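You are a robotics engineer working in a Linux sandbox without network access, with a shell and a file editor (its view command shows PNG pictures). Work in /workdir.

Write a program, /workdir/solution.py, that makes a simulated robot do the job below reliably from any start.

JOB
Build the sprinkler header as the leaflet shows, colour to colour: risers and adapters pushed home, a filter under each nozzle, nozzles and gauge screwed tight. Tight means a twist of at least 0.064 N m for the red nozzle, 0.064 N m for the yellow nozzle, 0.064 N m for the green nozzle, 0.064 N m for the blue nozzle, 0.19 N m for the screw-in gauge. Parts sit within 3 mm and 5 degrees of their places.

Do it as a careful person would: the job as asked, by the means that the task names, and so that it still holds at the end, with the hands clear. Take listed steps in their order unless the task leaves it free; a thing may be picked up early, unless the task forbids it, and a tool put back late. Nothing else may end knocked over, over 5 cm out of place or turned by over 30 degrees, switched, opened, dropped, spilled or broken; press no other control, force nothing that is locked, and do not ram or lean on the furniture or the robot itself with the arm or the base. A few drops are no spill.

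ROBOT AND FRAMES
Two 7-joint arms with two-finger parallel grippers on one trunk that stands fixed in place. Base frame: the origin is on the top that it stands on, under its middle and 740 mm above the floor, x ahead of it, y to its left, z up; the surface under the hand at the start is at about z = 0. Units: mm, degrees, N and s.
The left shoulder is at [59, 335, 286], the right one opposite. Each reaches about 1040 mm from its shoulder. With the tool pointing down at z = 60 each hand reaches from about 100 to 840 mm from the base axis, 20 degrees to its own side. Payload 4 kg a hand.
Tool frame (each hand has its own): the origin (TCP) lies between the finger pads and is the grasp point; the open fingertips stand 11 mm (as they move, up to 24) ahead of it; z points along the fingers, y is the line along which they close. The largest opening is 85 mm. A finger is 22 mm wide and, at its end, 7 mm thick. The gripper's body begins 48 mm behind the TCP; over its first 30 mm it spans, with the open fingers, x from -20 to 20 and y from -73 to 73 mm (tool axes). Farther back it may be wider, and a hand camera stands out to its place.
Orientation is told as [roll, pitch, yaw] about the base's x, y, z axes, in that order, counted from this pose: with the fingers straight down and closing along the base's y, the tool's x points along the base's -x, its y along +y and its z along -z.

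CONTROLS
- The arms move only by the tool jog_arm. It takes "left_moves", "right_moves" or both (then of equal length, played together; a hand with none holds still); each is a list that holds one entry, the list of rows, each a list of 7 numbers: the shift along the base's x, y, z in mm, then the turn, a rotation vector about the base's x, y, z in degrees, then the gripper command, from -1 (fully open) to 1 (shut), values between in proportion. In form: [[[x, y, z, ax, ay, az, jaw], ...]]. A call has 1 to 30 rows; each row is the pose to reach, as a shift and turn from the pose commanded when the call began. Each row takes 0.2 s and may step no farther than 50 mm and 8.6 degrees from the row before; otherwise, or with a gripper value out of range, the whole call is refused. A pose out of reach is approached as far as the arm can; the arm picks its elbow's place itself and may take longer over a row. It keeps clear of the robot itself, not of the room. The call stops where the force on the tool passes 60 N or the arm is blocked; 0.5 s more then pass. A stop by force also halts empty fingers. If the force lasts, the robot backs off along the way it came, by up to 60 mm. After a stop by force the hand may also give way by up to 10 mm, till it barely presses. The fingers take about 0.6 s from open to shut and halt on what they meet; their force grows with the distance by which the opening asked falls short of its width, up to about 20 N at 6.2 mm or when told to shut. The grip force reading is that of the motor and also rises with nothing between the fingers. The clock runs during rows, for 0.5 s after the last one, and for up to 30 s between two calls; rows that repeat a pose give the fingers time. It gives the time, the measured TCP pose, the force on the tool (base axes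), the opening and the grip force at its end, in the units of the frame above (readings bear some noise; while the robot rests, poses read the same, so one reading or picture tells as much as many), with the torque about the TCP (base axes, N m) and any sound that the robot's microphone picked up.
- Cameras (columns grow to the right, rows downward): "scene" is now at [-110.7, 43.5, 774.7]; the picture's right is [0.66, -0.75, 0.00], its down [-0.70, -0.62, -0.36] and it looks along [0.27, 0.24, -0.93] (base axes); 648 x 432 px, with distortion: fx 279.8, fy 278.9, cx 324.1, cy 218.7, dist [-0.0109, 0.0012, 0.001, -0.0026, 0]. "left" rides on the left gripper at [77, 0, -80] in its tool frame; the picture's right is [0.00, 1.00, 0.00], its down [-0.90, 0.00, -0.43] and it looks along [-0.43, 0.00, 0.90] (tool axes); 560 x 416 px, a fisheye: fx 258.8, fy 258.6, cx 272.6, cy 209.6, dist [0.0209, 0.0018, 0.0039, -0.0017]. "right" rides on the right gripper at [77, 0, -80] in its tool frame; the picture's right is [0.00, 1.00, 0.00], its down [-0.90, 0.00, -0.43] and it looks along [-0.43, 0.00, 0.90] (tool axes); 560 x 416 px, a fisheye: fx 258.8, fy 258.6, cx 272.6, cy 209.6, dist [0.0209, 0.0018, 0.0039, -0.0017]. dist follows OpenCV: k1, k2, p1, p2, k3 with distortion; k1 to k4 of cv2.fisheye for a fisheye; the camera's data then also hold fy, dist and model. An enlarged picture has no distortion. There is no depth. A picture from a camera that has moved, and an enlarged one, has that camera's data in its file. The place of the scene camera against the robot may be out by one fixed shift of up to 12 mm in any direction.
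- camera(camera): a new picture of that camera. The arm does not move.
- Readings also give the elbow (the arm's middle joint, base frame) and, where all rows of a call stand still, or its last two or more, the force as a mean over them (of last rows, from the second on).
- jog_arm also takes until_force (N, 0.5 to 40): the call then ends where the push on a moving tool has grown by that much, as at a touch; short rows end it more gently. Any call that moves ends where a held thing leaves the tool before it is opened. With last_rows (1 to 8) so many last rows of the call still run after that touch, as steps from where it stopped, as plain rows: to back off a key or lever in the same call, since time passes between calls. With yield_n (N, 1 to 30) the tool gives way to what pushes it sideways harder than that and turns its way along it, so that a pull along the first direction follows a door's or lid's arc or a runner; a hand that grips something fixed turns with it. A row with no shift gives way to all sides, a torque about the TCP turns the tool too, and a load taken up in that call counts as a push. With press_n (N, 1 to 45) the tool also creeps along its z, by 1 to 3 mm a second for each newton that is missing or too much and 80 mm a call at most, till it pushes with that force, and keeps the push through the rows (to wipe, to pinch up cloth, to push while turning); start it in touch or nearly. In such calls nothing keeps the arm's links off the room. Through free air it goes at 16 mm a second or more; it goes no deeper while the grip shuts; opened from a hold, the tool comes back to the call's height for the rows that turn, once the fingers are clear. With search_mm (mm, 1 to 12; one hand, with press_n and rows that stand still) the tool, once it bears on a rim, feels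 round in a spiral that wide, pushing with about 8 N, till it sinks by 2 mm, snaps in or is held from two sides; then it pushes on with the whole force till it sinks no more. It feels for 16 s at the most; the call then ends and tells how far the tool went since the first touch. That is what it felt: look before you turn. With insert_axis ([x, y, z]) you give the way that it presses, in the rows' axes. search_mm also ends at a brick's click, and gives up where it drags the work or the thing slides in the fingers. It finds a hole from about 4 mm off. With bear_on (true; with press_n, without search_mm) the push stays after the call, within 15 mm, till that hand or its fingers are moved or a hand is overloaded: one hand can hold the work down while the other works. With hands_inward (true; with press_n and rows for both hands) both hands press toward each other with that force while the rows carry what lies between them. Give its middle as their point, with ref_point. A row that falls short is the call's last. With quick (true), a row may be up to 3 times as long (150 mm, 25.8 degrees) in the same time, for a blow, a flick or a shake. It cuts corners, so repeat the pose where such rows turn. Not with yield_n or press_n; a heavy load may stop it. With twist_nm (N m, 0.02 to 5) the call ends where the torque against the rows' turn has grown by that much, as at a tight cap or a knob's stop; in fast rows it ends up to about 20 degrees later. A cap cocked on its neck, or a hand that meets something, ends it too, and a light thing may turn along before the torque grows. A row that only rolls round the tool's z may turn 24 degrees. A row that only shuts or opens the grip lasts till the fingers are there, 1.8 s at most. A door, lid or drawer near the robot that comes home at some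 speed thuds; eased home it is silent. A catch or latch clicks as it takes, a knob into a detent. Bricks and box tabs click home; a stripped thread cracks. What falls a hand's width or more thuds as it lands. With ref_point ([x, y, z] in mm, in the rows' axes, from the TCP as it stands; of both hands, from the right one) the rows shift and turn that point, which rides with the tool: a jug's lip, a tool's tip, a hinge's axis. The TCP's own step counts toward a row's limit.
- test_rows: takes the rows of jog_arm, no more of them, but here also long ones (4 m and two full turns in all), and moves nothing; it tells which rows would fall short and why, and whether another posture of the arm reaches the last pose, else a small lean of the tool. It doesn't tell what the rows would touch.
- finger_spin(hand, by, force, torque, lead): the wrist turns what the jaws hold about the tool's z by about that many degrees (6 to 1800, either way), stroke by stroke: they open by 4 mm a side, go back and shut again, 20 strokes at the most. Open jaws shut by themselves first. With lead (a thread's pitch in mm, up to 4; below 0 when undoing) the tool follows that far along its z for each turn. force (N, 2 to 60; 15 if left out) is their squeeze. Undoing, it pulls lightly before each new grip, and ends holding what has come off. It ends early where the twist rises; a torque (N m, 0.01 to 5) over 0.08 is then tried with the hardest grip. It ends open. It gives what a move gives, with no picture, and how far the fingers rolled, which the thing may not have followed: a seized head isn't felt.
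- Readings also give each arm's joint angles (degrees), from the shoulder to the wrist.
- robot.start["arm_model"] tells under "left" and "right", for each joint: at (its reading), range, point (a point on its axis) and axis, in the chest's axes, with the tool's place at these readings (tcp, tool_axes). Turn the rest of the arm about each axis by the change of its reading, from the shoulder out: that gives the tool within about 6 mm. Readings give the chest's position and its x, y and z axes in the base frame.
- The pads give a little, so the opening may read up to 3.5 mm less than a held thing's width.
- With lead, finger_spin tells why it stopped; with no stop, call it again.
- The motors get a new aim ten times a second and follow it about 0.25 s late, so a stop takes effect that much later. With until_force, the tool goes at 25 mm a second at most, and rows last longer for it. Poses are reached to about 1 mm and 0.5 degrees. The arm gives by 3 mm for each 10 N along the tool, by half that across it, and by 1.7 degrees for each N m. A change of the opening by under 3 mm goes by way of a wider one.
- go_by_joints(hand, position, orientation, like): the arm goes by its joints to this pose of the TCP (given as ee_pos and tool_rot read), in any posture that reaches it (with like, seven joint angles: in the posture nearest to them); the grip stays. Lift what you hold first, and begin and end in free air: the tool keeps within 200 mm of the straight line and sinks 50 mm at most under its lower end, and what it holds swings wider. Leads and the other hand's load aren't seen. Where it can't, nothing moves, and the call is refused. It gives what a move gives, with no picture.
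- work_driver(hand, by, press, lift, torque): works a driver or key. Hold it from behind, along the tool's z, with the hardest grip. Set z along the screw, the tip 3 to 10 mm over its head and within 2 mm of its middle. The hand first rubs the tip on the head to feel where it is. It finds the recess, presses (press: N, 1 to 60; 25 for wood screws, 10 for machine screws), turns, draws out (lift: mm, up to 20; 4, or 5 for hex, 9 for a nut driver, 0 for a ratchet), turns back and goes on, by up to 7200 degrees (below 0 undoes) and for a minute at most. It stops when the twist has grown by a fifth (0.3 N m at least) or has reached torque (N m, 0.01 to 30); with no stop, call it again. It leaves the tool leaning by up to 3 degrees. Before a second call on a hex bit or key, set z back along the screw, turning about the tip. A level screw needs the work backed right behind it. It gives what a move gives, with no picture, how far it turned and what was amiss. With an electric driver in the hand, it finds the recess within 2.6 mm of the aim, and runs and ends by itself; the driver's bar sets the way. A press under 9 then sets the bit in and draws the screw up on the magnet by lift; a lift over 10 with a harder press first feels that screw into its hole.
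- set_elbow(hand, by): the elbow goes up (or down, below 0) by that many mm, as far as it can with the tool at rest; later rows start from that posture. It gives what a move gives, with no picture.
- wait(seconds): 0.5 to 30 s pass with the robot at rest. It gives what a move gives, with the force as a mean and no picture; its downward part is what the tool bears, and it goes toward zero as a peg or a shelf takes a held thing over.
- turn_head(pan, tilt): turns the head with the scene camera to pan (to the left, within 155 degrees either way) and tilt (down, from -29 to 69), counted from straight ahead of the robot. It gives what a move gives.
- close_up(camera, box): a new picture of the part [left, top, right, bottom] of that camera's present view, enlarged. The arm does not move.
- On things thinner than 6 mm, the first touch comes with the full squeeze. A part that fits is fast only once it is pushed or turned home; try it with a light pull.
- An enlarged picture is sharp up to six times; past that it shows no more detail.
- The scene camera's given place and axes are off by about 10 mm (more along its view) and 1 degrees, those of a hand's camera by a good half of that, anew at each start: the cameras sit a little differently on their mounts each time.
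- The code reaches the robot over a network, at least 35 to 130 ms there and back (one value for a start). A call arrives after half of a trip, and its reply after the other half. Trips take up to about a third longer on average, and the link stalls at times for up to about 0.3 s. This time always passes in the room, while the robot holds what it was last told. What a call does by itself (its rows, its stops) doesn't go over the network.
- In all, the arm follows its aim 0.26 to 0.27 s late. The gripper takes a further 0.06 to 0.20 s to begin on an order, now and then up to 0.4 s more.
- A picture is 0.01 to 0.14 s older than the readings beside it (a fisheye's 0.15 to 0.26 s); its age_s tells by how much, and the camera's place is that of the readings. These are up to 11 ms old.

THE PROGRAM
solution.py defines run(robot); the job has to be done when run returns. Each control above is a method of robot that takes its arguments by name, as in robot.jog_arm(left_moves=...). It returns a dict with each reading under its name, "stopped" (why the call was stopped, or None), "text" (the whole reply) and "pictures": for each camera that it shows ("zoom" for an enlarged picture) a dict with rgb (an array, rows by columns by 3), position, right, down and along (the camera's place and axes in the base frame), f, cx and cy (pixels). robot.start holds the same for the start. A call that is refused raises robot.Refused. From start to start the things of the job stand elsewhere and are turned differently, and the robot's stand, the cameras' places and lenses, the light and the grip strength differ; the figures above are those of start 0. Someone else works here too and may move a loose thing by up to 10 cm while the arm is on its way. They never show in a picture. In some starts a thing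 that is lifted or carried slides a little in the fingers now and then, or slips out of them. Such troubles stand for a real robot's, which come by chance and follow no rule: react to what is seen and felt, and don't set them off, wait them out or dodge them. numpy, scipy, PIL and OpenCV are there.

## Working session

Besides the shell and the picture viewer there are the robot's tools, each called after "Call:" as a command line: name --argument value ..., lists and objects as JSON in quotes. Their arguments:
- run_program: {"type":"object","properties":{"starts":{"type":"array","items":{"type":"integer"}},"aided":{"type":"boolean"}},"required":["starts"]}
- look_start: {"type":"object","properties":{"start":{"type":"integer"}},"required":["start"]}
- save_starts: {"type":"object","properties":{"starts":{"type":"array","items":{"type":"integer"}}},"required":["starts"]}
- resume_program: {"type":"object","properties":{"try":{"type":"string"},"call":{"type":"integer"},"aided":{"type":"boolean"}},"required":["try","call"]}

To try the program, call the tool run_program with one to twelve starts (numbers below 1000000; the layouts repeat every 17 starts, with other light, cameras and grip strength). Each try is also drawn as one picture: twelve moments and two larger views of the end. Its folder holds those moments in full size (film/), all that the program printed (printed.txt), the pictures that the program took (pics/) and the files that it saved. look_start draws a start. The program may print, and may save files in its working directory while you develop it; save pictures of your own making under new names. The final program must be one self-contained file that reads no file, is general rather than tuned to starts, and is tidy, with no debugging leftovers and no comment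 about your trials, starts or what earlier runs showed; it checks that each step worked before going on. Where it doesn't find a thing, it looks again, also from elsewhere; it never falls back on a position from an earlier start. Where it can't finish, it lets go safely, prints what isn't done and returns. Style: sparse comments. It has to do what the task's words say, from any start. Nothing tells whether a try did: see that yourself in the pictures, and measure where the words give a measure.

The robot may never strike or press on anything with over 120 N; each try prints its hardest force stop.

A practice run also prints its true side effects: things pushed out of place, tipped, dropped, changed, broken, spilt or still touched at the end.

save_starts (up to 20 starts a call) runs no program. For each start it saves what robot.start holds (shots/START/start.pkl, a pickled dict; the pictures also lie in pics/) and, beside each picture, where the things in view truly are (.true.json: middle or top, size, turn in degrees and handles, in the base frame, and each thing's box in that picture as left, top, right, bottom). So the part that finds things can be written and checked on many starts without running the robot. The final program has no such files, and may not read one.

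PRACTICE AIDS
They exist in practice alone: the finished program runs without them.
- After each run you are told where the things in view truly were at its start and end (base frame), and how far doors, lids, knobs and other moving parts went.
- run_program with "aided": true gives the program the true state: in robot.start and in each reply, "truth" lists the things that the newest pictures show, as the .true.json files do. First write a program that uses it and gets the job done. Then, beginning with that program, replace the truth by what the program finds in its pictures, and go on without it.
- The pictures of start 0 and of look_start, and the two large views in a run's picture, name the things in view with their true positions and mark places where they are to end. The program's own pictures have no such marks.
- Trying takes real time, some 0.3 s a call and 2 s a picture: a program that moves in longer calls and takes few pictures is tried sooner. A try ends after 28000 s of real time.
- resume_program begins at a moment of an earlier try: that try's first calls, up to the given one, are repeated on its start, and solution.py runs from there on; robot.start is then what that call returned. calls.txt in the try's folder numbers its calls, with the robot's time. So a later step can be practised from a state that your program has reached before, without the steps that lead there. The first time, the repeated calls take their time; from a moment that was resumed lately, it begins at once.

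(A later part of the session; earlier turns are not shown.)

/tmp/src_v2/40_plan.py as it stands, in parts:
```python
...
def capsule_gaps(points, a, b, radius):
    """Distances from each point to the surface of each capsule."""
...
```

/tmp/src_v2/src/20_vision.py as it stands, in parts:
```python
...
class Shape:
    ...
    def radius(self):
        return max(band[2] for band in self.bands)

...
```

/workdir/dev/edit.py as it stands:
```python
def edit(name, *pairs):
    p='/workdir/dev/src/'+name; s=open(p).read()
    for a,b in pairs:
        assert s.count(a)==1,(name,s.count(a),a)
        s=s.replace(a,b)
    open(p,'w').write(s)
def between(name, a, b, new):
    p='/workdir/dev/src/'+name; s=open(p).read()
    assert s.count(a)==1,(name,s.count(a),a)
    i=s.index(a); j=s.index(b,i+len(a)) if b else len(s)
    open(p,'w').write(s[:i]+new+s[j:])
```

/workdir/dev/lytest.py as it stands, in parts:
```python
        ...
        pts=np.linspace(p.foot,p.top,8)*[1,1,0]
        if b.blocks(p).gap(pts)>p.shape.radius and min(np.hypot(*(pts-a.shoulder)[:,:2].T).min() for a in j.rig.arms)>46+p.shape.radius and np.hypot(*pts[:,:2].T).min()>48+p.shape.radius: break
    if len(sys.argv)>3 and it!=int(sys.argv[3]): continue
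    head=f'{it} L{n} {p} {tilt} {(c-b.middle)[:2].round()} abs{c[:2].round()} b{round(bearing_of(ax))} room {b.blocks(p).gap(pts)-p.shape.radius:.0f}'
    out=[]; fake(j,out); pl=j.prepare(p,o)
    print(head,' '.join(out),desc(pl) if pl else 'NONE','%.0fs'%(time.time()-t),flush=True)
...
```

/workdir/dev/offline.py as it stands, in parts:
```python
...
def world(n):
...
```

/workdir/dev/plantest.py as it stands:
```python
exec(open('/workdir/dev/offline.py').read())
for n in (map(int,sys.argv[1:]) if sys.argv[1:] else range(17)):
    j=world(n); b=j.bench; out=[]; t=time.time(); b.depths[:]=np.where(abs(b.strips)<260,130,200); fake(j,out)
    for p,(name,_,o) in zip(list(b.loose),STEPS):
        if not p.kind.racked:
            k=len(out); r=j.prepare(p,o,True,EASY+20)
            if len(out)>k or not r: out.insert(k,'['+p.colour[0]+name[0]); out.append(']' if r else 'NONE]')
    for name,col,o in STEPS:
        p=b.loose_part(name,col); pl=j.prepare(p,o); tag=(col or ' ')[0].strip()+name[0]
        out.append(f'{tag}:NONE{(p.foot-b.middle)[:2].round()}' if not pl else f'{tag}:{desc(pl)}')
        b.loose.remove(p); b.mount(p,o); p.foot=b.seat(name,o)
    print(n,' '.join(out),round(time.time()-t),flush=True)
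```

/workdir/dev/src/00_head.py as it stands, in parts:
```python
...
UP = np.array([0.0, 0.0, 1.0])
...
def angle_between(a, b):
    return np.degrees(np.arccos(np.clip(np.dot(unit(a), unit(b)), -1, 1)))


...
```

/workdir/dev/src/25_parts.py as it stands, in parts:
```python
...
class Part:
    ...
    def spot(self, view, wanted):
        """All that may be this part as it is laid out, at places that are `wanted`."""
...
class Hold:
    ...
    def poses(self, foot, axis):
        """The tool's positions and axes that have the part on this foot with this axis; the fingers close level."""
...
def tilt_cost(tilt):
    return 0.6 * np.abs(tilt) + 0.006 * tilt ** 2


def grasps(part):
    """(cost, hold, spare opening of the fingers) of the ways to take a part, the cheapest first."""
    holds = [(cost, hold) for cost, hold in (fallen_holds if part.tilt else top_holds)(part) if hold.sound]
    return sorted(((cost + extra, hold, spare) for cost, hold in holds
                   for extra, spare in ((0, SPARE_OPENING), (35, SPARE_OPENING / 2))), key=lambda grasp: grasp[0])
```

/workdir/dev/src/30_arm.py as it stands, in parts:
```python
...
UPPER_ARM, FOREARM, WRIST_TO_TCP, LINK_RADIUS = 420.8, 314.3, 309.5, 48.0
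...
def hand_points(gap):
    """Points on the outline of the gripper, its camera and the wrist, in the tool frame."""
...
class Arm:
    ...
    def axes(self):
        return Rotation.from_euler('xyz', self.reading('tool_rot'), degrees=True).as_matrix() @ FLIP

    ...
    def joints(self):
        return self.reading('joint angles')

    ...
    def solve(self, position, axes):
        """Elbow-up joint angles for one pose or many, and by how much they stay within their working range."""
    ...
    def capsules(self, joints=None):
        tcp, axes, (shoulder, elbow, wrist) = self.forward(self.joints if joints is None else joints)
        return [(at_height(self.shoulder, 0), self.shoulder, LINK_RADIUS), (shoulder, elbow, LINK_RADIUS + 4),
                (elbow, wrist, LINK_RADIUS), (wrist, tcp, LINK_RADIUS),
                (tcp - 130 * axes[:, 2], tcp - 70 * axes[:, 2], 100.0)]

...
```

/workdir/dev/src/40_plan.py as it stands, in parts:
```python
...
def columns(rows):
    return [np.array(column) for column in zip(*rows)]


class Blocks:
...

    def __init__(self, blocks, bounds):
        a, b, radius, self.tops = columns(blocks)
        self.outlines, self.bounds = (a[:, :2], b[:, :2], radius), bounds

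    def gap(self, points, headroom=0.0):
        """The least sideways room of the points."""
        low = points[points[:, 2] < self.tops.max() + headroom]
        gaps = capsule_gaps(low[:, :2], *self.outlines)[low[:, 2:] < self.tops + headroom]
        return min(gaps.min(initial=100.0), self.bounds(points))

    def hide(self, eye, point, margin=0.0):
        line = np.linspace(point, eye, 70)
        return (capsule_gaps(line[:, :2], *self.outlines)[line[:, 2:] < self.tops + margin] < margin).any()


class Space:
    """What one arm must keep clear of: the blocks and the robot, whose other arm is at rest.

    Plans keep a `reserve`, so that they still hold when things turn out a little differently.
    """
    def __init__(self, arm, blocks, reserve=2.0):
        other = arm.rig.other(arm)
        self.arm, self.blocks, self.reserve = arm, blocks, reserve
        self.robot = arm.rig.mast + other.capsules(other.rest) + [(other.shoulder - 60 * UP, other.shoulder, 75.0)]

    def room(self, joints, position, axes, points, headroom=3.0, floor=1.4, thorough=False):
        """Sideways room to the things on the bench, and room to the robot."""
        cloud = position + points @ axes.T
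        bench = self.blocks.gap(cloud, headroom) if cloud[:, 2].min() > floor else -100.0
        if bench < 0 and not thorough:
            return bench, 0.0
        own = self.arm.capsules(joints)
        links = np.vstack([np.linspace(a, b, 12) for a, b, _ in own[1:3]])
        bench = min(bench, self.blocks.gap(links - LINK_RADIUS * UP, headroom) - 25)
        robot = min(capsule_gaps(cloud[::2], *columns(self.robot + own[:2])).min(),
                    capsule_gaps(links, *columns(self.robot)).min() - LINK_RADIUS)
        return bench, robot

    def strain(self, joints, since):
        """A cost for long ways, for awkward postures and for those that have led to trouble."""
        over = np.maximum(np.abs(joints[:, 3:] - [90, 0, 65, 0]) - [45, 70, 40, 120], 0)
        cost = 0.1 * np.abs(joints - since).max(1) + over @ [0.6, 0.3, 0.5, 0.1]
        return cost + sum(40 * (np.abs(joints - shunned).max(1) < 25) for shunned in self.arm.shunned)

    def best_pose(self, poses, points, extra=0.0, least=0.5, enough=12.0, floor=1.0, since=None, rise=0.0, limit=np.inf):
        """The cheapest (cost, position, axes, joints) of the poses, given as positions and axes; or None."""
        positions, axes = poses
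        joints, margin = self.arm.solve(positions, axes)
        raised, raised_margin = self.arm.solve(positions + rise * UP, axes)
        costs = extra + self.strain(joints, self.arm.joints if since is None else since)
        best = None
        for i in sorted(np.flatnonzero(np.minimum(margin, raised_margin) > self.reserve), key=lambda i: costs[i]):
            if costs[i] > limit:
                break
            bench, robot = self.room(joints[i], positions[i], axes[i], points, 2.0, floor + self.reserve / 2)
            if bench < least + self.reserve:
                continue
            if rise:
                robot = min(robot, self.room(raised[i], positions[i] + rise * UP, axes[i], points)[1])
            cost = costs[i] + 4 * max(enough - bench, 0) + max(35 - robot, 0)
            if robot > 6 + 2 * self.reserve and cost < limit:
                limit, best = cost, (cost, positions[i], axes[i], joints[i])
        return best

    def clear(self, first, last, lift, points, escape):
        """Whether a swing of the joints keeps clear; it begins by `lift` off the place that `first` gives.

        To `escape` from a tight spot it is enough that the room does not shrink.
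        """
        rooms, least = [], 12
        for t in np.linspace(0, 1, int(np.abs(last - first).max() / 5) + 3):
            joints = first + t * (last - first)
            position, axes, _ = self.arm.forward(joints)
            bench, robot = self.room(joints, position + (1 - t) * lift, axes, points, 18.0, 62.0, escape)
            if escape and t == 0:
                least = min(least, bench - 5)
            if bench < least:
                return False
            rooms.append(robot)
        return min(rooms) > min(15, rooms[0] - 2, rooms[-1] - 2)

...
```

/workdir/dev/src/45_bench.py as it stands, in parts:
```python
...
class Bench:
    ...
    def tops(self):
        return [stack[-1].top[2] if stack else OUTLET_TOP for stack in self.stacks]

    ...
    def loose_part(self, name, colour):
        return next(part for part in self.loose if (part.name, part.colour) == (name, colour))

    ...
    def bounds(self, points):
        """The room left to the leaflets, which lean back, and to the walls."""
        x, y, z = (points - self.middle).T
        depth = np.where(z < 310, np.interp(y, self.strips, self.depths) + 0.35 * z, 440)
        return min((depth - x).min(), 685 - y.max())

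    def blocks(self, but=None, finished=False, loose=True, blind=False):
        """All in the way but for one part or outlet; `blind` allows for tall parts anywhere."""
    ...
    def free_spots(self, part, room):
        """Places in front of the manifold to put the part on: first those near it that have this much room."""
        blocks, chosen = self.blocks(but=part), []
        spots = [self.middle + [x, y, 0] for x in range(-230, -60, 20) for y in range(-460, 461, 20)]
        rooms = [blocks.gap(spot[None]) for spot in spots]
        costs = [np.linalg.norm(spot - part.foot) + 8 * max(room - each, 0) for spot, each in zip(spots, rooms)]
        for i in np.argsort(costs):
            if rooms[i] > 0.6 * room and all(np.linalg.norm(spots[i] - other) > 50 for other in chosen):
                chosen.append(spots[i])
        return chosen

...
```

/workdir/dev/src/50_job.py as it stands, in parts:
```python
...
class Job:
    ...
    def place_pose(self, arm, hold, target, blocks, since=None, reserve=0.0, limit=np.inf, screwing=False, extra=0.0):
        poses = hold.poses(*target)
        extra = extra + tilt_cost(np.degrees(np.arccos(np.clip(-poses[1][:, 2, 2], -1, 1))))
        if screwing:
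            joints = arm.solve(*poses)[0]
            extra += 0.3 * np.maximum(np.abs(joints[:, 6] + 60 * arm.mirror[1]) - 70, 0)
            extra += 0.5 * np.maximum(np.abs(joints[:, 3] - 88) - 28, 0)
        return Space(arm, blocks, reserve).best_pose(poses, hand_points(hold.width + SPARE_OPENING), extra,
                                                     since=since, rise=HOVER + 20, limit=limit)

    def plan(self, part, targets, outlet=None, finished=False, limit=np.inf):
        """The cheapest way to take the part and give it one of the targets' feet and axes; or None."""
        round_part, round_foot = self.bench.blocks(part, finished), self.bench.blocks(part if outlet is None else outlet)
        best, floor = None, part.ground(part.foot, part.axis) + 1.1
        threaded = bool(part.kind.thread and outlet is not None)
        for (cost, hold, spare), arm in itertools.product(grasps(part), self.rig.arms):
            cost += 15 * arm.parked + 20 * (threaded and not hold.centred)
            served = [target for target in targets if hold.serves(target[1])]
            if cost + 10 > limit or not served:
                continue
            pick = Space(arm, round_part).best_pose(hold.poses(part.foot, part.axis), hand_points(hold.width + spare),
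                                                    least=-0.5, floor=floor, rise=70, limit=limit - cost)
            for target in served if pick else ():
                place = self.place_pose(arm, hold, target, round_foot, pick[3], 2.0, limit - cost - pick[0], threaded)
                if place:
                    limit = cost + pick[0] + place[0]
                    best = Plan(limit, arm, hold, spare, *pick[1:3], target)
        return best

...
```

```bash
cd /workdir; python - <<'E'
exec(open('dev/edit.py').read())
between('40_plan.py', "    def __init__(self, blocks, bounds):", "    def hide(self", '''    def __init__(self, blocks, bounds):
        a, b, radius, self.tops = columns(blocks)
        self.outlines, self.bounds = (a[:, :2], b[:, :2], radius), bounds
        self.least = np.minimum(a, b)[:, :2] - radius[:, None]
        self.most = np.maximum(a, b)[:, :2] + radius[:, None]

    def gap(self, points, headroom=0.0, enough=25.0):
        """The least sideways room of the points, if it is less than enough."""
        room = min(enough, self.bounds(points))
        for tier in (self.tops < 55, self.tops >= 55):
            low = points[points[:, 2] < self.tops[tier].max(initial=0) + headroom]
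            if len(low):
                near = tier & ((self.least < low[:, :2].max(0) + room) & (self.most > low[:, :2].min(0) - room)).all(1)
                if near.any():
                    gaps = capsule_gaps(low[:, :2], *(values[near] for values in self.outlines))
                    room = gaps[low[:, 2:] < self.tops[near] + headroom].min(initial=room)
        return room

''')
between('40_plan.py', "    def room(self", "    def strain", '''    def bench_room(self, position, axes, points, headroom, floor):
        cloud = position + points @ axes.T
        return self.blocks.gap(cloud, headroom) if cloud[:, 2].min() > floor else -100.0

    def robot_room(self, joints, position, axes, points):
        """The room to the robot itself; none if the arm's links come near the things on the bench."""
        own = self.arm.capsules(joints)
        links = np.vstack([np.linspace(a, b, 12) for a, b, _ in own[1:3]])
        if self.blocks.gap(links - LINK_RADIUS * UP, 10.0, 30.0) < 30:
            return -100.0
        return min(capsule_gaps(position + points[::3] @ axes.T, *columns(self.robot + own[:2])).min(),
                   capsule_gaps(links, *columns(self.robot)).min() - LINK_RADIUS)

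''')
edit('40_plan.py', ("""            bench, robot = self.room(joints[i], positions[i], axes[i], points, 2.0, floor + self.reserve / 2)
            if bench < least + self.reserve:
                continue
            if rise:
                robot = min(robot, self.room(raised[i], positions[i] + rise * UP, axes[i], points)[1])
            cost = costs[i] + 4 * max(enough - bench, 0) + max(35 - robot, 0)
""", """            bench = self.bench_room(positions[i], axes[i], points, 2.0, floor + self.reserve / 2)
            cost = costs[i] + 4 * max(enough - bench, 0)
            if bench < least + self.reserve or cost > limit:
                continue
            robot = self.robot_room(joints[i], positions[i], axes[i], points)
            if rise and 0 < robot < 35 + rise:
                robot = min(robot, self.robot_room(raised[i], positions[i] + rise * UP, axes[i], points))
            cost += max(35 - robot, 0)
"""),
("""            bench, robot = self.room(joints, position + (1 - t) * lift, axes, points, 18.0, 62.0, escape)
""", """            position += (1 - t) * lift
            bench = self.bench_room(position, axes, points, 18.0, 62.0)
"""), ("            rooms.append(robot)\n", "            rooms.append(self.robot_room(joints, position, axes, points))\n"))
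edit('45_bench.py', ("rooms = [blocks.gap(spot[None]) for spot in spots]", "rooms = [blocks.gap(spot[None], enough=room) for spot in spots]"))
edit('50_job.py', ("""            if cost + 10 > limit or not served:
                continue
""", """            to_come = min((5 + tilt_cost(hold.lean) * (axis is UP) for _, axis in served), default=np.inf)
            if cost + to_come >= limit:
                continue
"""), ("least=-0.5, floor=floor, rise=70, limit=limit - cost)", "least=-0.5, floor=floor, rise=70, limit=limit - cost - to_come)"),
("        return Space(arm, blocks, reserve)", "        return Space(arm, blocks, reserve)"))
E
sed -i 's/b.blocks(p).gap(pts)/b.blocks(p).gap(pts,0,100)/g' dev/lytest.py
export OMP_NUM_THREADS=1;  timeout 500 python -m cProfile -s cumtime dev/plantest.py 2 | head -34 | cut -c1-150
```

```text
2 [yn r>S[-70 100] ] g:r rr:r yr:l-4 gr:l-20(73) br:l ra:r-10(77) ya:r ga:r ba:r-20(77) f:l f:l f:l f:l rn:l(76) yn:r gn:l bn:r 27
         4356380 function calls (4340156 primitive calls) in 28.183 seconds

   Ordered by: cumulative time

   ncalls  tottime  percall  cumtime  percall filename:lineno(function)
    519/1    0.103    0.000   28.188   28.188 {built-in method builtins.exec}
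        1    0.001    0.001   28.188   28.188 plantest.py:1(<module>)
       25    0.000    0.000   27.038    1.082 <string>:1372(prepare)
       60    0.085    0.001   26.831    0.447 <string>:1342(plan)
       59    0.001    0.000   26.660    0.452 <string>:1376(fitting)
      948    0.356    0.000   24.621    0.026 <string>:975(best_pose)
        1    0.000    0.000   14.459   14.459 <string>:1362(detour)
       33    0.000    0.000   14.280    0.433 <string>:1388(<lambda>)
    10689    0.880    0.000   12.183    0.001 <string>:960(robot_room)
    28276    3.146    0.000   11.282    0.000 <string>:928(gap)
    17164    0.625    0.000   10.503    0.001 <string>:956(bench_room)
    39965    4.732    0.000    6.813    0.000 <string>:45(capsule_gaps)
   505180    3.639    0.000    3.639    0.000 {method 'reduce' of 'numpy.ufunc' objects}
    11637    0.267    0.000    3.384    0.000 <string>:803(capsules)
    11637    2.023    0.000    3.012    0.000 <string>:790(forward)
       71    0.008    0.000    2.781    0.039 __init__.py:1(<module>)
    28276    1.472    0.000    2.563    0.000 <string>:1119(bounds)
    21618    0.916    0.000    1.694    0.000 function_base.py:26(linspace)
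   124410    0.186    0.000    1.425    0.000 {method 'min' of 'numpy.ndarray' objects}
     1914    0.811    0.000    1.385    0.001 <string>:766(solve)
   120985    0.165    0.000    1.300    0.000 {method 'max' of 'numpy.ndarray' objects}
   124410    0.090    0.000    1.239    0.000 _methods.py:45(_amin)
   162280    0.208    0.000    1.213    0.000 {method 'sum' of 'numpy.ndarray' objects}
   120985    0.078    0.000    1.135    0.000 _methods.py:41(_amax)
        1    0.000    0.000    1.122    1.122 <string>:1(<module>)
    628/5    0.008    0.000    1.020    0.204 <frozen importlib._bootstrap>:1349(_find_and_load)
    626/5    0.006    0.000    1.020    0.204 <frozen importlib._bootstrap>:1304(_find_and_load_unlocked)
    599/6    0.005    0.000    1.018    0.170 <frozen importlib._bootstrap>:911(_load_unlocked)
```

```bash
cd /workdir; python - <<'E'
exec(open('dev/edit.py').read())
edit('40_plan.py', ('''"""The room to the robot itself; none if the arm's links come near the things on the bench."""''', '''"""The room of hand and links to the robot itself, and of the links to all else."""'''),
("""        if self.blocks.gap(links - LINK_RADIUS * UP, 10.0, 30.0) < 30:
            return -100.0
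        return min(capsule_gaps(position + points[::3] @ axes.T, *columns(self.robot + own[:2])).min(),
""", """        return min(capsule_gaps(position + points[::3] @ axes.T, *columns(self.robot + own[:2])).min(),
                   self.blocks.gap(links - LINK_RADIUS * UP, 10.0, 150.0) - 20,
"""))
E
export OMP_NUM_THREADS=1; (timeout 570 python dev/plantest.py > /tmp/pt.txt 2>&1 &) ; timeout 570 python dev/lytest.py 1 40; cat /tmp/pt.txt
```

```text
0 L8 blue adapter 180 [-93. 140.] abs[157. 220.] b152 room 58  NONE 67s
1 L4 yellow nozzle 90 [-47.  -8.] abs[253. 322.] b-166 room 6  NONE 21s
2 L13 red adapter 90 [-42.  78.] abs[208. 208.] b101 room 7 rE(127)>L[-130 -280] l+60(129)>S[-190 -300] l-10 66s
3 L8 blue adapter 180 [ -96. -138.] abs[154. -58.] b100 room 12  NONE 92s
4 L2 yellow riser 87.5 [102. 116.] abs[352. 196.] b-80 room 8  NONE 39s
5 L6 filter 180 [ -85. -136.] abs[165. -56.] b94 room 46  NONE 26s
6 L5 yellow nozzle 90 [-55.  -4.] abs[245. 326.] b-65 room 21  NONE 26s
7 L1 filter 85.5 [  49. -107.] abs[299. -27.] b170 room 10  NONE 16s
8 L10 blue riser 87.5 [-52.  51.] abs[198. 181.] b-96 room 12  NONE 33s
9 L1 filter 85.5 [ -25. -429.] abs[ 225. -349.] b-167 room 5 l-86(106)>L[-110 -260] l-41(126)>S[-170 -220] l 38s
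10 L5 green adapter 180 [-248.   85.] abs[ 52. 415.] b95 room 87  NONE 62s
11 L2 blue riser 87.5 [  -1. -216.] abs[ 249. -136.] b21 room 1 l+88(115)>L[-150 -240] l-58(127)>S[-230   40] l 49s
12 L1 filter 85.5 [  14. -249.] abs[ 264. -169.] b-165 room 30 l+71(132)>S[-190 -200] l-4 10s
13 L15 green riser 87.5 [ 32. 255.] abs[282. 135.] b-12 room 7 r-73(127)>S[-230  -40] l+10 18s
0 [ga l-10(92)>S[-190  460] ] [yn r>S[-130  -60] ] [gn l>S[ -70 -440] ] g:l rr:l-10 yr:l gr:l br:l ra:r ya:r ga:l ba:r(72) f:l f:l f:l f:l rn:r(77) yn:r gn:l bn:r 21
1 [ya l>S[-70 -80] ] g:r rr:r yr:l gr:l br:l ra:r+10 ya:r ga:r ba:r f:l f:l f:l f:l rn:l yn:r-10(93) gn:l bn:r-10(102) 18
2 [yn r>S[-70 100] ] g:r rr:r yr:l-4 gr:l-20(73) br:l ra:r-10(77) ya:r ga:r ba:r-20(77) f:l f:l f:l f:l rn:l(76) yn:r gn:l bn:r 23
3 [ya r>S[ -90 -180] ] [ba l-30(109)>S[-230  300] ] [rn l-30(99)>S[-130 -460] ] [yn r>S[-70 -80] ] g:l-4(93) rr:l-10 yr:l-4 gr:l br:l ra:l(74) ya:r ga:l-20(75) ba:l-4 f:l f:l f:l f:l rn:l yn:r gn:r bn:r 47
4 [ra r(72)>S[ -90 -180] ] [ya r>S[-170 -200] ] [rn r-4>S[ -70 -460] ] [yn r-20(93)>S[-190 -460] ] g:l rr:l yr:l gr:l br:l ra:l-10 ya:r+10 ga:l-30(91) ba:r+10(86) f:l f:l f:l f:l rn:l yn:l gn:l bn:r 52
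5 [ra l-10(87)>S[-90 180] ] [ya r(72)>S[ -90 -100] ] [rn r>S[-130 -300] ] [yn r-20(85)>S[ -70 -360] ] [bn r>S[ -90 -200] ] g:l rr:l yr:l gr:l br:l ra:l-4 ya:r+4 ga:l-30(93) ba:r+10(89) f:l f:l f:l f:l rn:l yn:l gn:r bn:r 54
6 [rn l>S[ -70 -200] ] [yn r>S[-70  20] ] g:r rr:l-10 yr:l gr:l br:l ra:r-20(96) ya:r ga:r ba:r f:l f:l f:l f:l rn:l yn:r gn:l bn:r 42
7 [yn l>S[-70 -20] ] g:r-10(79) rr:r-20(116) yr:r gr:l-30(87) br:r ra:r-4(71) ya:r ga:r ba:r f:r-30(109) f:r-30(107) f:l f:l+4 rn:l yn:l gn:l bn:l 26
8 [bn l>S[-110 -200] ] g:r rr:l-30(144) yr:l-4 gr:l-10 br:l-10 ra:r ya:r-20(98) ga:r ba:r+10(91) f:l f:l f:l f:l rn:l-10(94) yn:r gn:l-10(96) bn:l 30
9 [ya l>S[-110 -200] ] [rn l>S[ -70 -260] ] g:r rr:l-20(94) yr:l gr:l-4 br:l-10 ra:r ya:l ga:r-10(73) ba:r f:l f:l f:l f:l rn:l yn:r gn:l bn:l 39
10 [ya r>S[-70 -80] ] [bn l>S[ -70 -160] ] g:r+10(89) rr:l-10(90) yr:l gr:l br:l ra:r ya:r ga:l-30(96) ba:r f:l f:l f:l f:l rn:l-10(94) yn:r gn:r-10(102) bn:l 46
11 [gn l-20(102)>S[-110 -200] ] g:r rr:r yr:l gr:l-10 br:l ra:r(73) ya:r ga:r+10 ba:r f:l f:l f:l f:l rn:l-10(101) yn:r-10(95) gn:l bn:r(71) 29
12 [ba l-30(108)>S[-90 180] ] [rn NONE] g:l rr:l yr:l gr:l br:l ra:l-30(86) ya:r ga:l ba:l-10 f:l f:l f:l f:l rn:NONE[ -23. -131.] yn:r gn:r bn:r 50
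13 [ra r>S[ -90 -120] ] [rn NONE] g:r rr:r+10(79) yr:l gr:l br:l ra:r ya:l-10(91) ga:l-30(97) ba:r f:l f:l f:l f:l rn:NONE[-200.  -67.] yn:r-20(96) gn:l-10(104) bn:r 74
```

```bash
cd /workdir; cat >> dev/offline.py <<'E'
def why(j,p,top=6):
    import collections
    b=j.bench; B=b.blocks(p); C=collections.Counter(); rows=[]
    for (cost,hold,spare),arm in itertools.product(grasps(p),j.rig.arms):
        P,A=hold.poses(p.foot,p.axis); S=Space(arm,B); q,m=arm.solve(P,A); m=np.minimum(m,arm.solve(P+70*UP,A)[1]); pts=hand_points(hold.width+spare)
        for i in range(0,len(P),1 if len(P)<20 else 2):
            if (P[i]+pts@A[i].T)[:,2].min()<2.1: C['floor']+=1; continue
            be=S.bench_room(P[i],A[i],pts,2,0)
            if be<-6: C['bench']+=1; continue
            if m[i]<-15: C['ik']+=1; continue
            ro=S.robot_room(q[i],P[i],A[i],pts)
            rows.append((min(be-1.5,m[i]-2,ro-10),arm.side[0],'E' if hold.endwise else round(hold.lean),round(hold.along),spare,'tilt',round(angle_between(A[i][:,2],-UP)),'bench',round(be,1),'ik',round(m[i]),'robot',round(ro),q[i].round().astype(int)))
    print(dict(C),len(rows),'ok',sum(r[0]>0 for r in rows))
    for r in sorted(rows,key=lambda r:-r[0])[:top]: print('   ',*r[1:])
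E
sed -i 's/^    out=\[\]; fake(j,out); pl=j.prepare(p,o)/    if len(sys.argv)>3: print(head); why(j,p); continue\n&/; s/if len(sys.argv)>3 and it!=int(sys.argv\[3\]): continue/if len(sys.argv)>3 and str(it) not in sys.argv[3:]: continue/' dev/lytest.py
export OMP_NUM_THREADS=1; timeout 500 python dev/lytest.py 1 11 0 1 3 4 5 6 7 8 10; python - <<'E'
exec(open('/workdir/dev/offline.py').read())
j=world(13); j.bench.depths[:]=130; why(j,j.bench.loose_part('nozzle','red'))
E
```

```text
0 L8 blue adapter 180 [-93. 140.] abs[157. 220.] b152 room 58
{'ik': 4106, 'bench': 5136, 'floor': 5760} 7174 ok 1374
    r 180 4 7.0 tilt 0 bench 25.0 ik 40 robot 33 [ 80  49   0  81   0  50 -80]
    r 180 8 7.0 tilt 0 bench 25.0 ik 39 robot 33 [ 80  50   0  81   0  49 -80]
    r 180 13 7.0 tilt 0 bench 25.0 ik 39 robot 33 [ 80  50   0  81   0  49 -80]
    r 180 18 7.0 tilt 0 bench 25.0 ik 38 robot 33 [ 80  50   0  81   0  48 -80]
    r -180 4 7.0 tilt 0 bench 25.0 ik 40 robot 33 [ 80  49   0  81   0  50 -80]
    r -180 8 7.0 tilt 0 bench 25.0 ik 39 robot 33 [ 80  50   0  81   0  49 -80]
1 L4 yellow nozzle 90 [-47.  -8.] abs[253. 322.] b-166 room 6
{'bench': 1164, 'floor': 2200, 'ik': 34} 34 ok 0
    r 75 4 14.0 tilt 15 bench -0.8 ik 39 robot 4 [ 79  62   0  58  17  55 105]
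    r 75 4 7.0 tilt 15 bench -0.8 ik 39 robot 4 [ 79  62   0  58  17  55 105]
    r 75 10 14.0 tilt 15 bench 5.5 ik 40 robot -1 [ 80  62   0  59  17  55 105]
    r 75 10 7.0 tilt 15 bench 5.5 ik 40 robot -1 [ 80  62   0  59  17  55 105]
    l E 13 14.0 tilt 15 bench -5.4 ik -9 robot 52 [ -26   33    0  154 -104   15   27]
    l E 13 7.0 tilt 15 bench -5.7 ik -9 robot 52 [ -26   33    0  154 -104   15   27]
3 L8 blue adapter 180 [ -96. -138.] abs[154. -58.] b100 room 12
{'bench': 7124, 'ik': 1176, 'floor': 5760} 8116 ok 980
    l 180 4 14.0 tilt 0 bench 20.0 ik 20 robot 28 [ 76  35   0 115   0  30  84]
    l -180 4 14.0 tilt 0 bench 20.0 ik 20 robot 28 [ 76  35   0 115   0  30  84]
    l -180 4 14.0 tilt 0 bench 24.0 ik 20 robot 34 [ 76  35   0 115   0  30  94]
    l -180 4 7.0 tilt 0 bench 22.0 ik 20 robot 35 [ 76  35   0 115   0  30  94]
    l 180 4 14.0 tilt 0 bench 24.0 ik 20 robot 34 [ 76  35   0 115   0  30  94]
    l 180 4 7.0 tilt 0 bench 22.0 ik 20 robot 35 [ 76  35   0 115   0  30  94]
4 L2 yellow riser 87.5 [102. 116.] abs[352. 196.] b-80 room 8
{'bench': 190, 'floor': 344, 'ik': 13} 29 ok 0
    l -118 5 7.0 tilt 30 bench 0.7 ik 4 robot 116 [-13  39   0 141 -86  30   0]
    l -118 5 14.0 tilt 30 bench 0.2 ik 4 robot 116 [-13  39   0 141 -86  30   0]
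    l -103 5 7.0 tilt 15 bench -0.7 ik 5 robot 126 [  3  33   0 139 -73  15 -30]
    r -103 5 7.0 tilt 15 bench -0.7 ik 15 robot 115 [67 72  0 35  8 86 31]
    l 103 5 7.0 tilt 15 bench -0.8 ik 5 robot 126 [  3  33   0 139 -73  15 149]
    r 103 5 7.0 tilt 15 bench -0.8 ik 15 robot 115 [  67   71    0   36    8   86 -149]
5 L6 filter 180 [ -85. -136.] abs[165. -56.] b94 room 46
{'bench': 856, 'ik': 214, 'floor': 864} 1234 ok 306
    l 180 25 14.0 tilt 0 bench 17.9 ik 17 robot 26 [ 75  38   0 115   0  27  55]
    l 180 25 7.0 tilt 0 bench 17.9 ik 17 robot 26 [ 75  38   0 115   0  27  55]
    l 180 25 14.0 tilt 0 bench 19.9 ik 17 robot 25 [ 75  38   0 115   0  27  65]
    l 180 25 7.0 tilt 0 bench 19.9 ik 17 robot 26 [ 75  38   0 115   0  27  65]
    l -180 25 14.0 tilt 0 bench 16.7 ik 17 robot 31 [ 75  38   0 115   0  27  95]
    l -180 25 14.0 tilt 0 bench 19.9 ik 17 robot 25 [ 75  38   0 115   0  27  65]
6 L5 yellow nozzle 90 [-55.  -4.] abs[245. 326.] b-65 room 21
{'bench': 812, 'floor': 2200, 'ik': 210} 210 ok 0
    l -135 4 14.0 tilt 45 bench -0.5 ik -3 robot 50 [-68  53   0 147 -68  34  27]
    l -135 4 7.0 tilt 45 bench 0.2 ik -3 robot 50 [-68  53   0 147 -68  34  27]
    r E 13 14.0 tilt 15 bench 1.6 ik 41 robot 5 [ 79  61   0  61  16  51 117]
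    r E 13 14.0 tilt 15 bench 1.6 ik 41 robot 5 [ 79  61   0  61  16  51 117]
    r E 13 7.0 tilt 15 bench 1.6 ik 41 robot 5 [ 79  61   0  61  16  51 117]
    r E 13 7.0 tilt 15 bench 1.6 ik 41 robot 5 [ 79  61   0  61  16  51 117]
7 L1 filter 85.5 [  49. -107.] abs[299. -27.] b170 room 10
{'bench': 976, 'floor': 2112} 16 ok 0
    l -101 25 14.0 tilt 15 bench 0.4 ik 38 robot 90 [ 50  45   0  99 -13  48 -30]
    r -101 25 14.0 tilt 15 bench 0.4 ik 29 robot 90 [ 43  41   0 111 -19  39 -37]
    l -101 25 7.0 tilt 15 bench 0.4 ik 38 robot 90 [ 50  45   0  99 -13  48 -30]
    r -101 25 7.0 tilt 15 bench 0.4 ik 29 robot 90 [ 43  41   0 111 -19  39 -37]
    l E 15 7.0 tilt 0 bench -4.2 ik 21 robot 130 [  57   40    0  109    0   31 -137]
    r E 15 7.0 tilt 0 bench -4.2 ik 14 robot 130 [ 51  36   0 119   0  24  29]
8 L10 blue riser 87.5 [-52.  51.] abs[198. 181.] b-96 room 12
{'bench': 240, 'floor': 344, 'ik': 2} 6 ok 0
    r -88 5 7.0 tilt 0 bench -5.1 ik 41 robot 37 [76 54  0 75  0 51  8]
    r -103 94 7.0 tilt 15 bench -5.6 ik 43 robot 55 [76 54  0 77  2 64  7]
    r -103 94 14.0 tilt 15 bench -5.8 ik 43 robot 55 [76 54  0 77  2 64  7]
    r 88 5 7.0 tilt 0 bench -5.3 ik -6 robot 56 [  76   54    0   75    0   51 -172]
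    l -103 94 14.0 tilt 15 bench -5.8 ik -12 robot 50 [  35   34    0  157 -143   22   25]
    l -103 94 7.0 tilt 15 bench -5.6 ik -12 robot 50 [  35   34    0  157 -143   22   25]
10 L5 green adapter 180 [-248.   85.] abs[ 52. 415.] b95 room 87
{'ik': 9404, 'bench': 312, 'floor': 5760} 6700 ok 268
    l 135 13 14.0 tilt 45 bench 25.0 ik 13 robot 24 [-91  49   0 132   1  45   0]
    l 135 13 7.0 tilt 45 bench 25.0 ik 13 robot 23 [-91  49   0 132   1  45   0]
    l 135 13 14.0 tilt 45 bench 25.0 ik 13 robot 28 [-99  49   0 132  -1  45   0]
    l 135 13 7.0 tilt 45 bench 25.0 ik 13 robot 25 [-99  49   0 132  -1  45   0]
    l 135 13 14.0 tilt 45 bench 25.0 ik 13 robot 24 [-91  49   0 132   1  45   0]
    l 135 13 7.0 tilt 45 bench 25.0 ik 13 robot 23 [-91  49   0 132   1  45   0]
{'ik': 328, 'bench': 16, 'floor': 288} 4120 ok 25
    r -20 18 7.0 tilt 20 bench 25.0 ik 47 robot 16 [89 48  0 93 -4 59 -6]
    r -20 18 14.0 tilt 20 bench 25.0 ik 47 robot 15 [89 48  0 93 -4 59 -6]
    r 60 21 14.0 tilt 60 bench 6.7 ik 7 robot 16 [ 66  69   0  74 -31  91 159]
    r 60 21 7.0 tilt 60 bench 6.7 ik 7 robot 17 [ 66  69   0  74 -31  91 159]
    r -20 18 14.0 tilt 20 bench 25.0 ik 48 robot 15 [ 87  47   0  94  -7  58 -12]
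    r -20 18 7.0 tilt 20 bench 25.0 ik 48 robot 14 [ 87  47   0  94  -7  58 -12]
```

```bash
cd /workdir; ls; ls dev dev/src; wc -l dev/src/*.py
```

```text
__pycache__
dev
pics
runs
shots
solution.py
start0
dev:
bot.py
brief.sh
build.sh
cam.py
data.py
edit.py
fixes.pkl
last.sh
layouts.pkl
lytest.py
manifolds.pkl
mont.py
offline.py
plantest.py
shots.py
src
tail.py
x.sh

dev/src:
00_head.py
10_camera.py
20_vision.py
25_parts.py
30_arm.py
40_plan.py
45_bench.py
50_job.py
   53 dev/src/00_head.py
  118 dev/src/10_camera.py
  223 dev/src/20_vision.py
  286 dev/src/25_parts.py
  232 dev/src/30_arm.py
  152 dev/src/40_plan.py
  139 dev/src/45_bench.py
  511 dev/src/50_job.py
 1714 total
```

```bash
cd /workdir; cat dev/src/00_head.py dev/src/10_camera.py
```

```text
"""Builds the sprinkler header: gauge, risers, adapters, filters, nozzles.

Lengths are in mm, angles in degrees, forces in N, all in the base frame unless named otherwise.
"""
import itertools
from dataclasses import dataclass, field, replace
from functools import cached_property, lru_cache

import cv2
import numpy as np
from scipy.optimize import least_squares
from scipy.spatial.transform import Rotation

UP = np.array([0.0, 0.0, 1.0])


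class Trouble(Exception):
    """A step did not go as planned."""


def unit(v):
    return v / (np.linalg.norm(v, axis=-1, keepdims=True) + 1e-12)


def heading(degrees):
    return np.array([np.cos(np.radians(degrees)), np.sin(np.radians(degrees)), 0.0])


def at_height(point, z):
    return np.array([point[0], point[1], z], float)


def turn(rotvec):
    return Rotation.from_rotvec(rotvec, degrees=True).as_matrix()


def angle_between(a, b):
    return np.degrees(np.arccos(np.clip(np.dot(unit(a), unit(b)), -1, 1)))


def bearing_of(v):
    return np.degrees(np.arctan2(v[1], v[0]))


def capsule_gaps(points, a, b, radius):
    """Distances from each point to the surface of each capsule."""
    d = b - a
    along, length = points @ d.T - (a * d).sum(1), (d * d).sum(1) + 1e-9
    t = np.clip(along / length, 0, 1)
    squares = (points * points).sum(1)[:, None] - 2 * points @ a.T + (a * a).sum(1) - t * (2 * along - t * length)
    return np.sqrt(np.maximum(squares, 0)) - radius


# ---------------------------------------------------------------- cameras

BENCH_COLOUR = np.float32([128, 160, 132])
# hue, its spread, range of saturation, range of value
PAINTS = {
    'red': (0, 14, (0.42, 2), (0.2, 9)),
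    'yellow': (50, 11, (0.5, 2), (0.3, 9)),
    'green': (132, 28, (0.42, 2), (0.2, 9)),
    'blue': (215, 20, (0.42, 2), (0.25, 9)),
    'black': (0, 200, (-1, 0.5), (-1, 0.4)),
    'white': (0, 200, (-1, 0.13), (0.5, 9)),
    'grey': (0, 200, (-1, 0.17), (0.25, 9)),
    'brass': (38, 14, (0.4, 2), (0.25, 9)),
    'wood': (37, 14, (0.26, 0.62), (0.2, 9)),
    'bench': (125, 35, (0.12, 0.4), (0.35, 9)),
}


class View:
    """A picture with its camera's geometry; an enlarged one names the `whole` view that it is part of."""

    def __init__(self, picture, fix=np.zeros(6), whole=None):
        self.rgb = np.asarray(picture['rgb'])
        self.size = np.array(self.rgb.shape[1::-1])
        self.focal = np.array([picture['f'], picture.get('fy', picture['f'])])
        self.centre = np.array([picture['cx'], picture['cy']]) - 0.5
        self.fisheye = picture.get('model') == 'fisheye'
        self.dist = np.array(picture.get('dist', np.zeros(5)), float)
        self.given_axes = Rotation.from_matrix(
            np.array([picture[k] for k in ('right', 'down', 'along')]).T).as_matrix()
        self.whole = whole or self
        self.mount = whole.mount if whole else (np.array(picture['position']), self.given_axes)
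        self.edge_maps = {}
        self.correct(fix)

    def correct(self, fix):
        """Allows for the camera's mounting error: a shift and a turn in its own axes."""
        position, axes = self.mount
        self.fix = fix
        self.eye = position + axes @ fix[:3]
        self.axes = turn(axes @ fix[3:]) @ self.given_axes

    def project(self, points):
        q, k = (np.asarray(points, float) - self.eye) @ self.axes, self.dist
        if self.fisheye:
            r = np.hypot(q[..., 0], q[..., 1]) + 1e-9
            t = np.arctan2(r, q[..., 2])
            m = q[..., :2] * (t * np.polyval([*k[3::-1], 1], t * t) / r)[..., None]
        else:
            x, y = np.moveaxis(np.clip(q[..., :2] / np.maximum(q[..., 2:], 1e-3), -3, 3), -1, 0)
            r2 = x * x + y * y
            g = 1 + r2 * (k[0] + r2 * k[1])
            m = np.stack([x * g + 2 * k[2] * x * y + k[3] * (r2 + 2 * x * x),
                          y * g + 2 * k[3] * x * y + k[2] * (r2 + 2 * y * y)], -1)
        return m * self.focal + self.centre

    def ray(self, pixels):
        m = (np.asarray(pixels, float) - self.centre) / self.focal
        if self.fisheye:
            t = r = np.linalg.norm(m, axis=-1, keepdims=True) + 1e-9
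            for _ in range(8):
                t = r / np.polyval([*self.dist[3::-1], 1], t * t)
            q = np.concatenate([m * np.sin(t) / r, np.cos(t)], -1)
        else:
            m = cv2.undistortPoints(m.reshape(-1, 1, 2), np.eye(3), self.dist).reshape(m.shape)
            q = unit(np.concatenate([m, np.ones_like(m[..., :1])], -1))
        return q @ self.axes.T

    def on_plane(self, pixels, z):
        d = self.ray(pixels)
        return self.eye + d * ((z - self.eye[2]) / np.minimum(d[..., 2:], -1e-3))

    def pixels_per_mm(self, point):
        return self.focal[0] / np.linalg.norm(point - self.eye)

    def shows(self, points, margin=4):
        uv = self.project(points)
        inside = ((uv > margin) & (uv < self.size - margin)).all(-1)
        return inside & (unit(points - self.eye) @ self.axes[:, 2] > 0.47)

    def edges(self, point):
        """Edge direction as a doubled angle, and the slope of brightness; both level off towards one."""
        blur = float(np.clip(round(0.5 * self.pixels_per_mm(point)) / 2, 0.9, 2.5))
        if blur not in self.edge_maps:
            image = cv2.GaussianBlur(np.sqrt(self.rgb.astype(np.float32) + 8), (0, 0), blur)
            gx, gy = (cv2.Scharr(image, -1, *order, scale=blur / 29) for order in ((1, 0), (0, 1)))
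            xx, yy, xy = (gx * gx).sum(2), (gy * gy).sum(2), (gx * gy).sum(2)
            size = np.sqrt(xx + yy) + 1e-6
            slope = np.dstack([gx.mean(2), gy.mean(2)])
            self.edge_maps[blur] = (np.dstack([xx - yy, 2 * xy]) / (size * (size + 0.25))[..., None],
                                    slope / (np.linalg.norm(slope, axis=2, keepdims=True) + 0.25))
        return self.edge_maps[blur]

    @cached_property
    def paints(self):
        """For each paint, how well each pixel agrees with it; the bench serves to balance the colours."""
        image = self.rgb.astype(np.float32)
        pixels = image[::4, ::4].reshape(-1, 3)
        red, green, blue = pixels.T
        bench = pixels[(green > 1.07 * red) & (green > 1.02 * blue) & (green < 1.9 * red) & (green > 60) & (green < 235)]
        if len(bench) > 200:
            image *= BENCH_COLOUR / np.median(bench, 0)
        hue, saturation, value = cv2.split(cv2.cvtColor(image / 255, cv2.COLOR_RGB2HSV))

        def within(x, low, high, soft):
            return np.clip(np.minimum(x - low, high - x) / soft + 0.5, 0, 1)

        return {name: within((hue - h + 180) % 360, 180 - spread, 180 + spread, 8)
                * within(saturation, *s, 0.08) * within(value, *v, 0.1)
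                for name, (h, spread, s, v) in PAINTS.items()}


def lookup(image, pixels):
    """The image's values at an array of pixels; zero outside it."""
    flat = pixels.astype(np.float32).reshape(-1, pixels.shape[-2], 2)
    return cv2.remap(image, flat, None, cv2.INTER_LINEAR).reshape(pixels.shape[:-1] + image.shape[2:])
```

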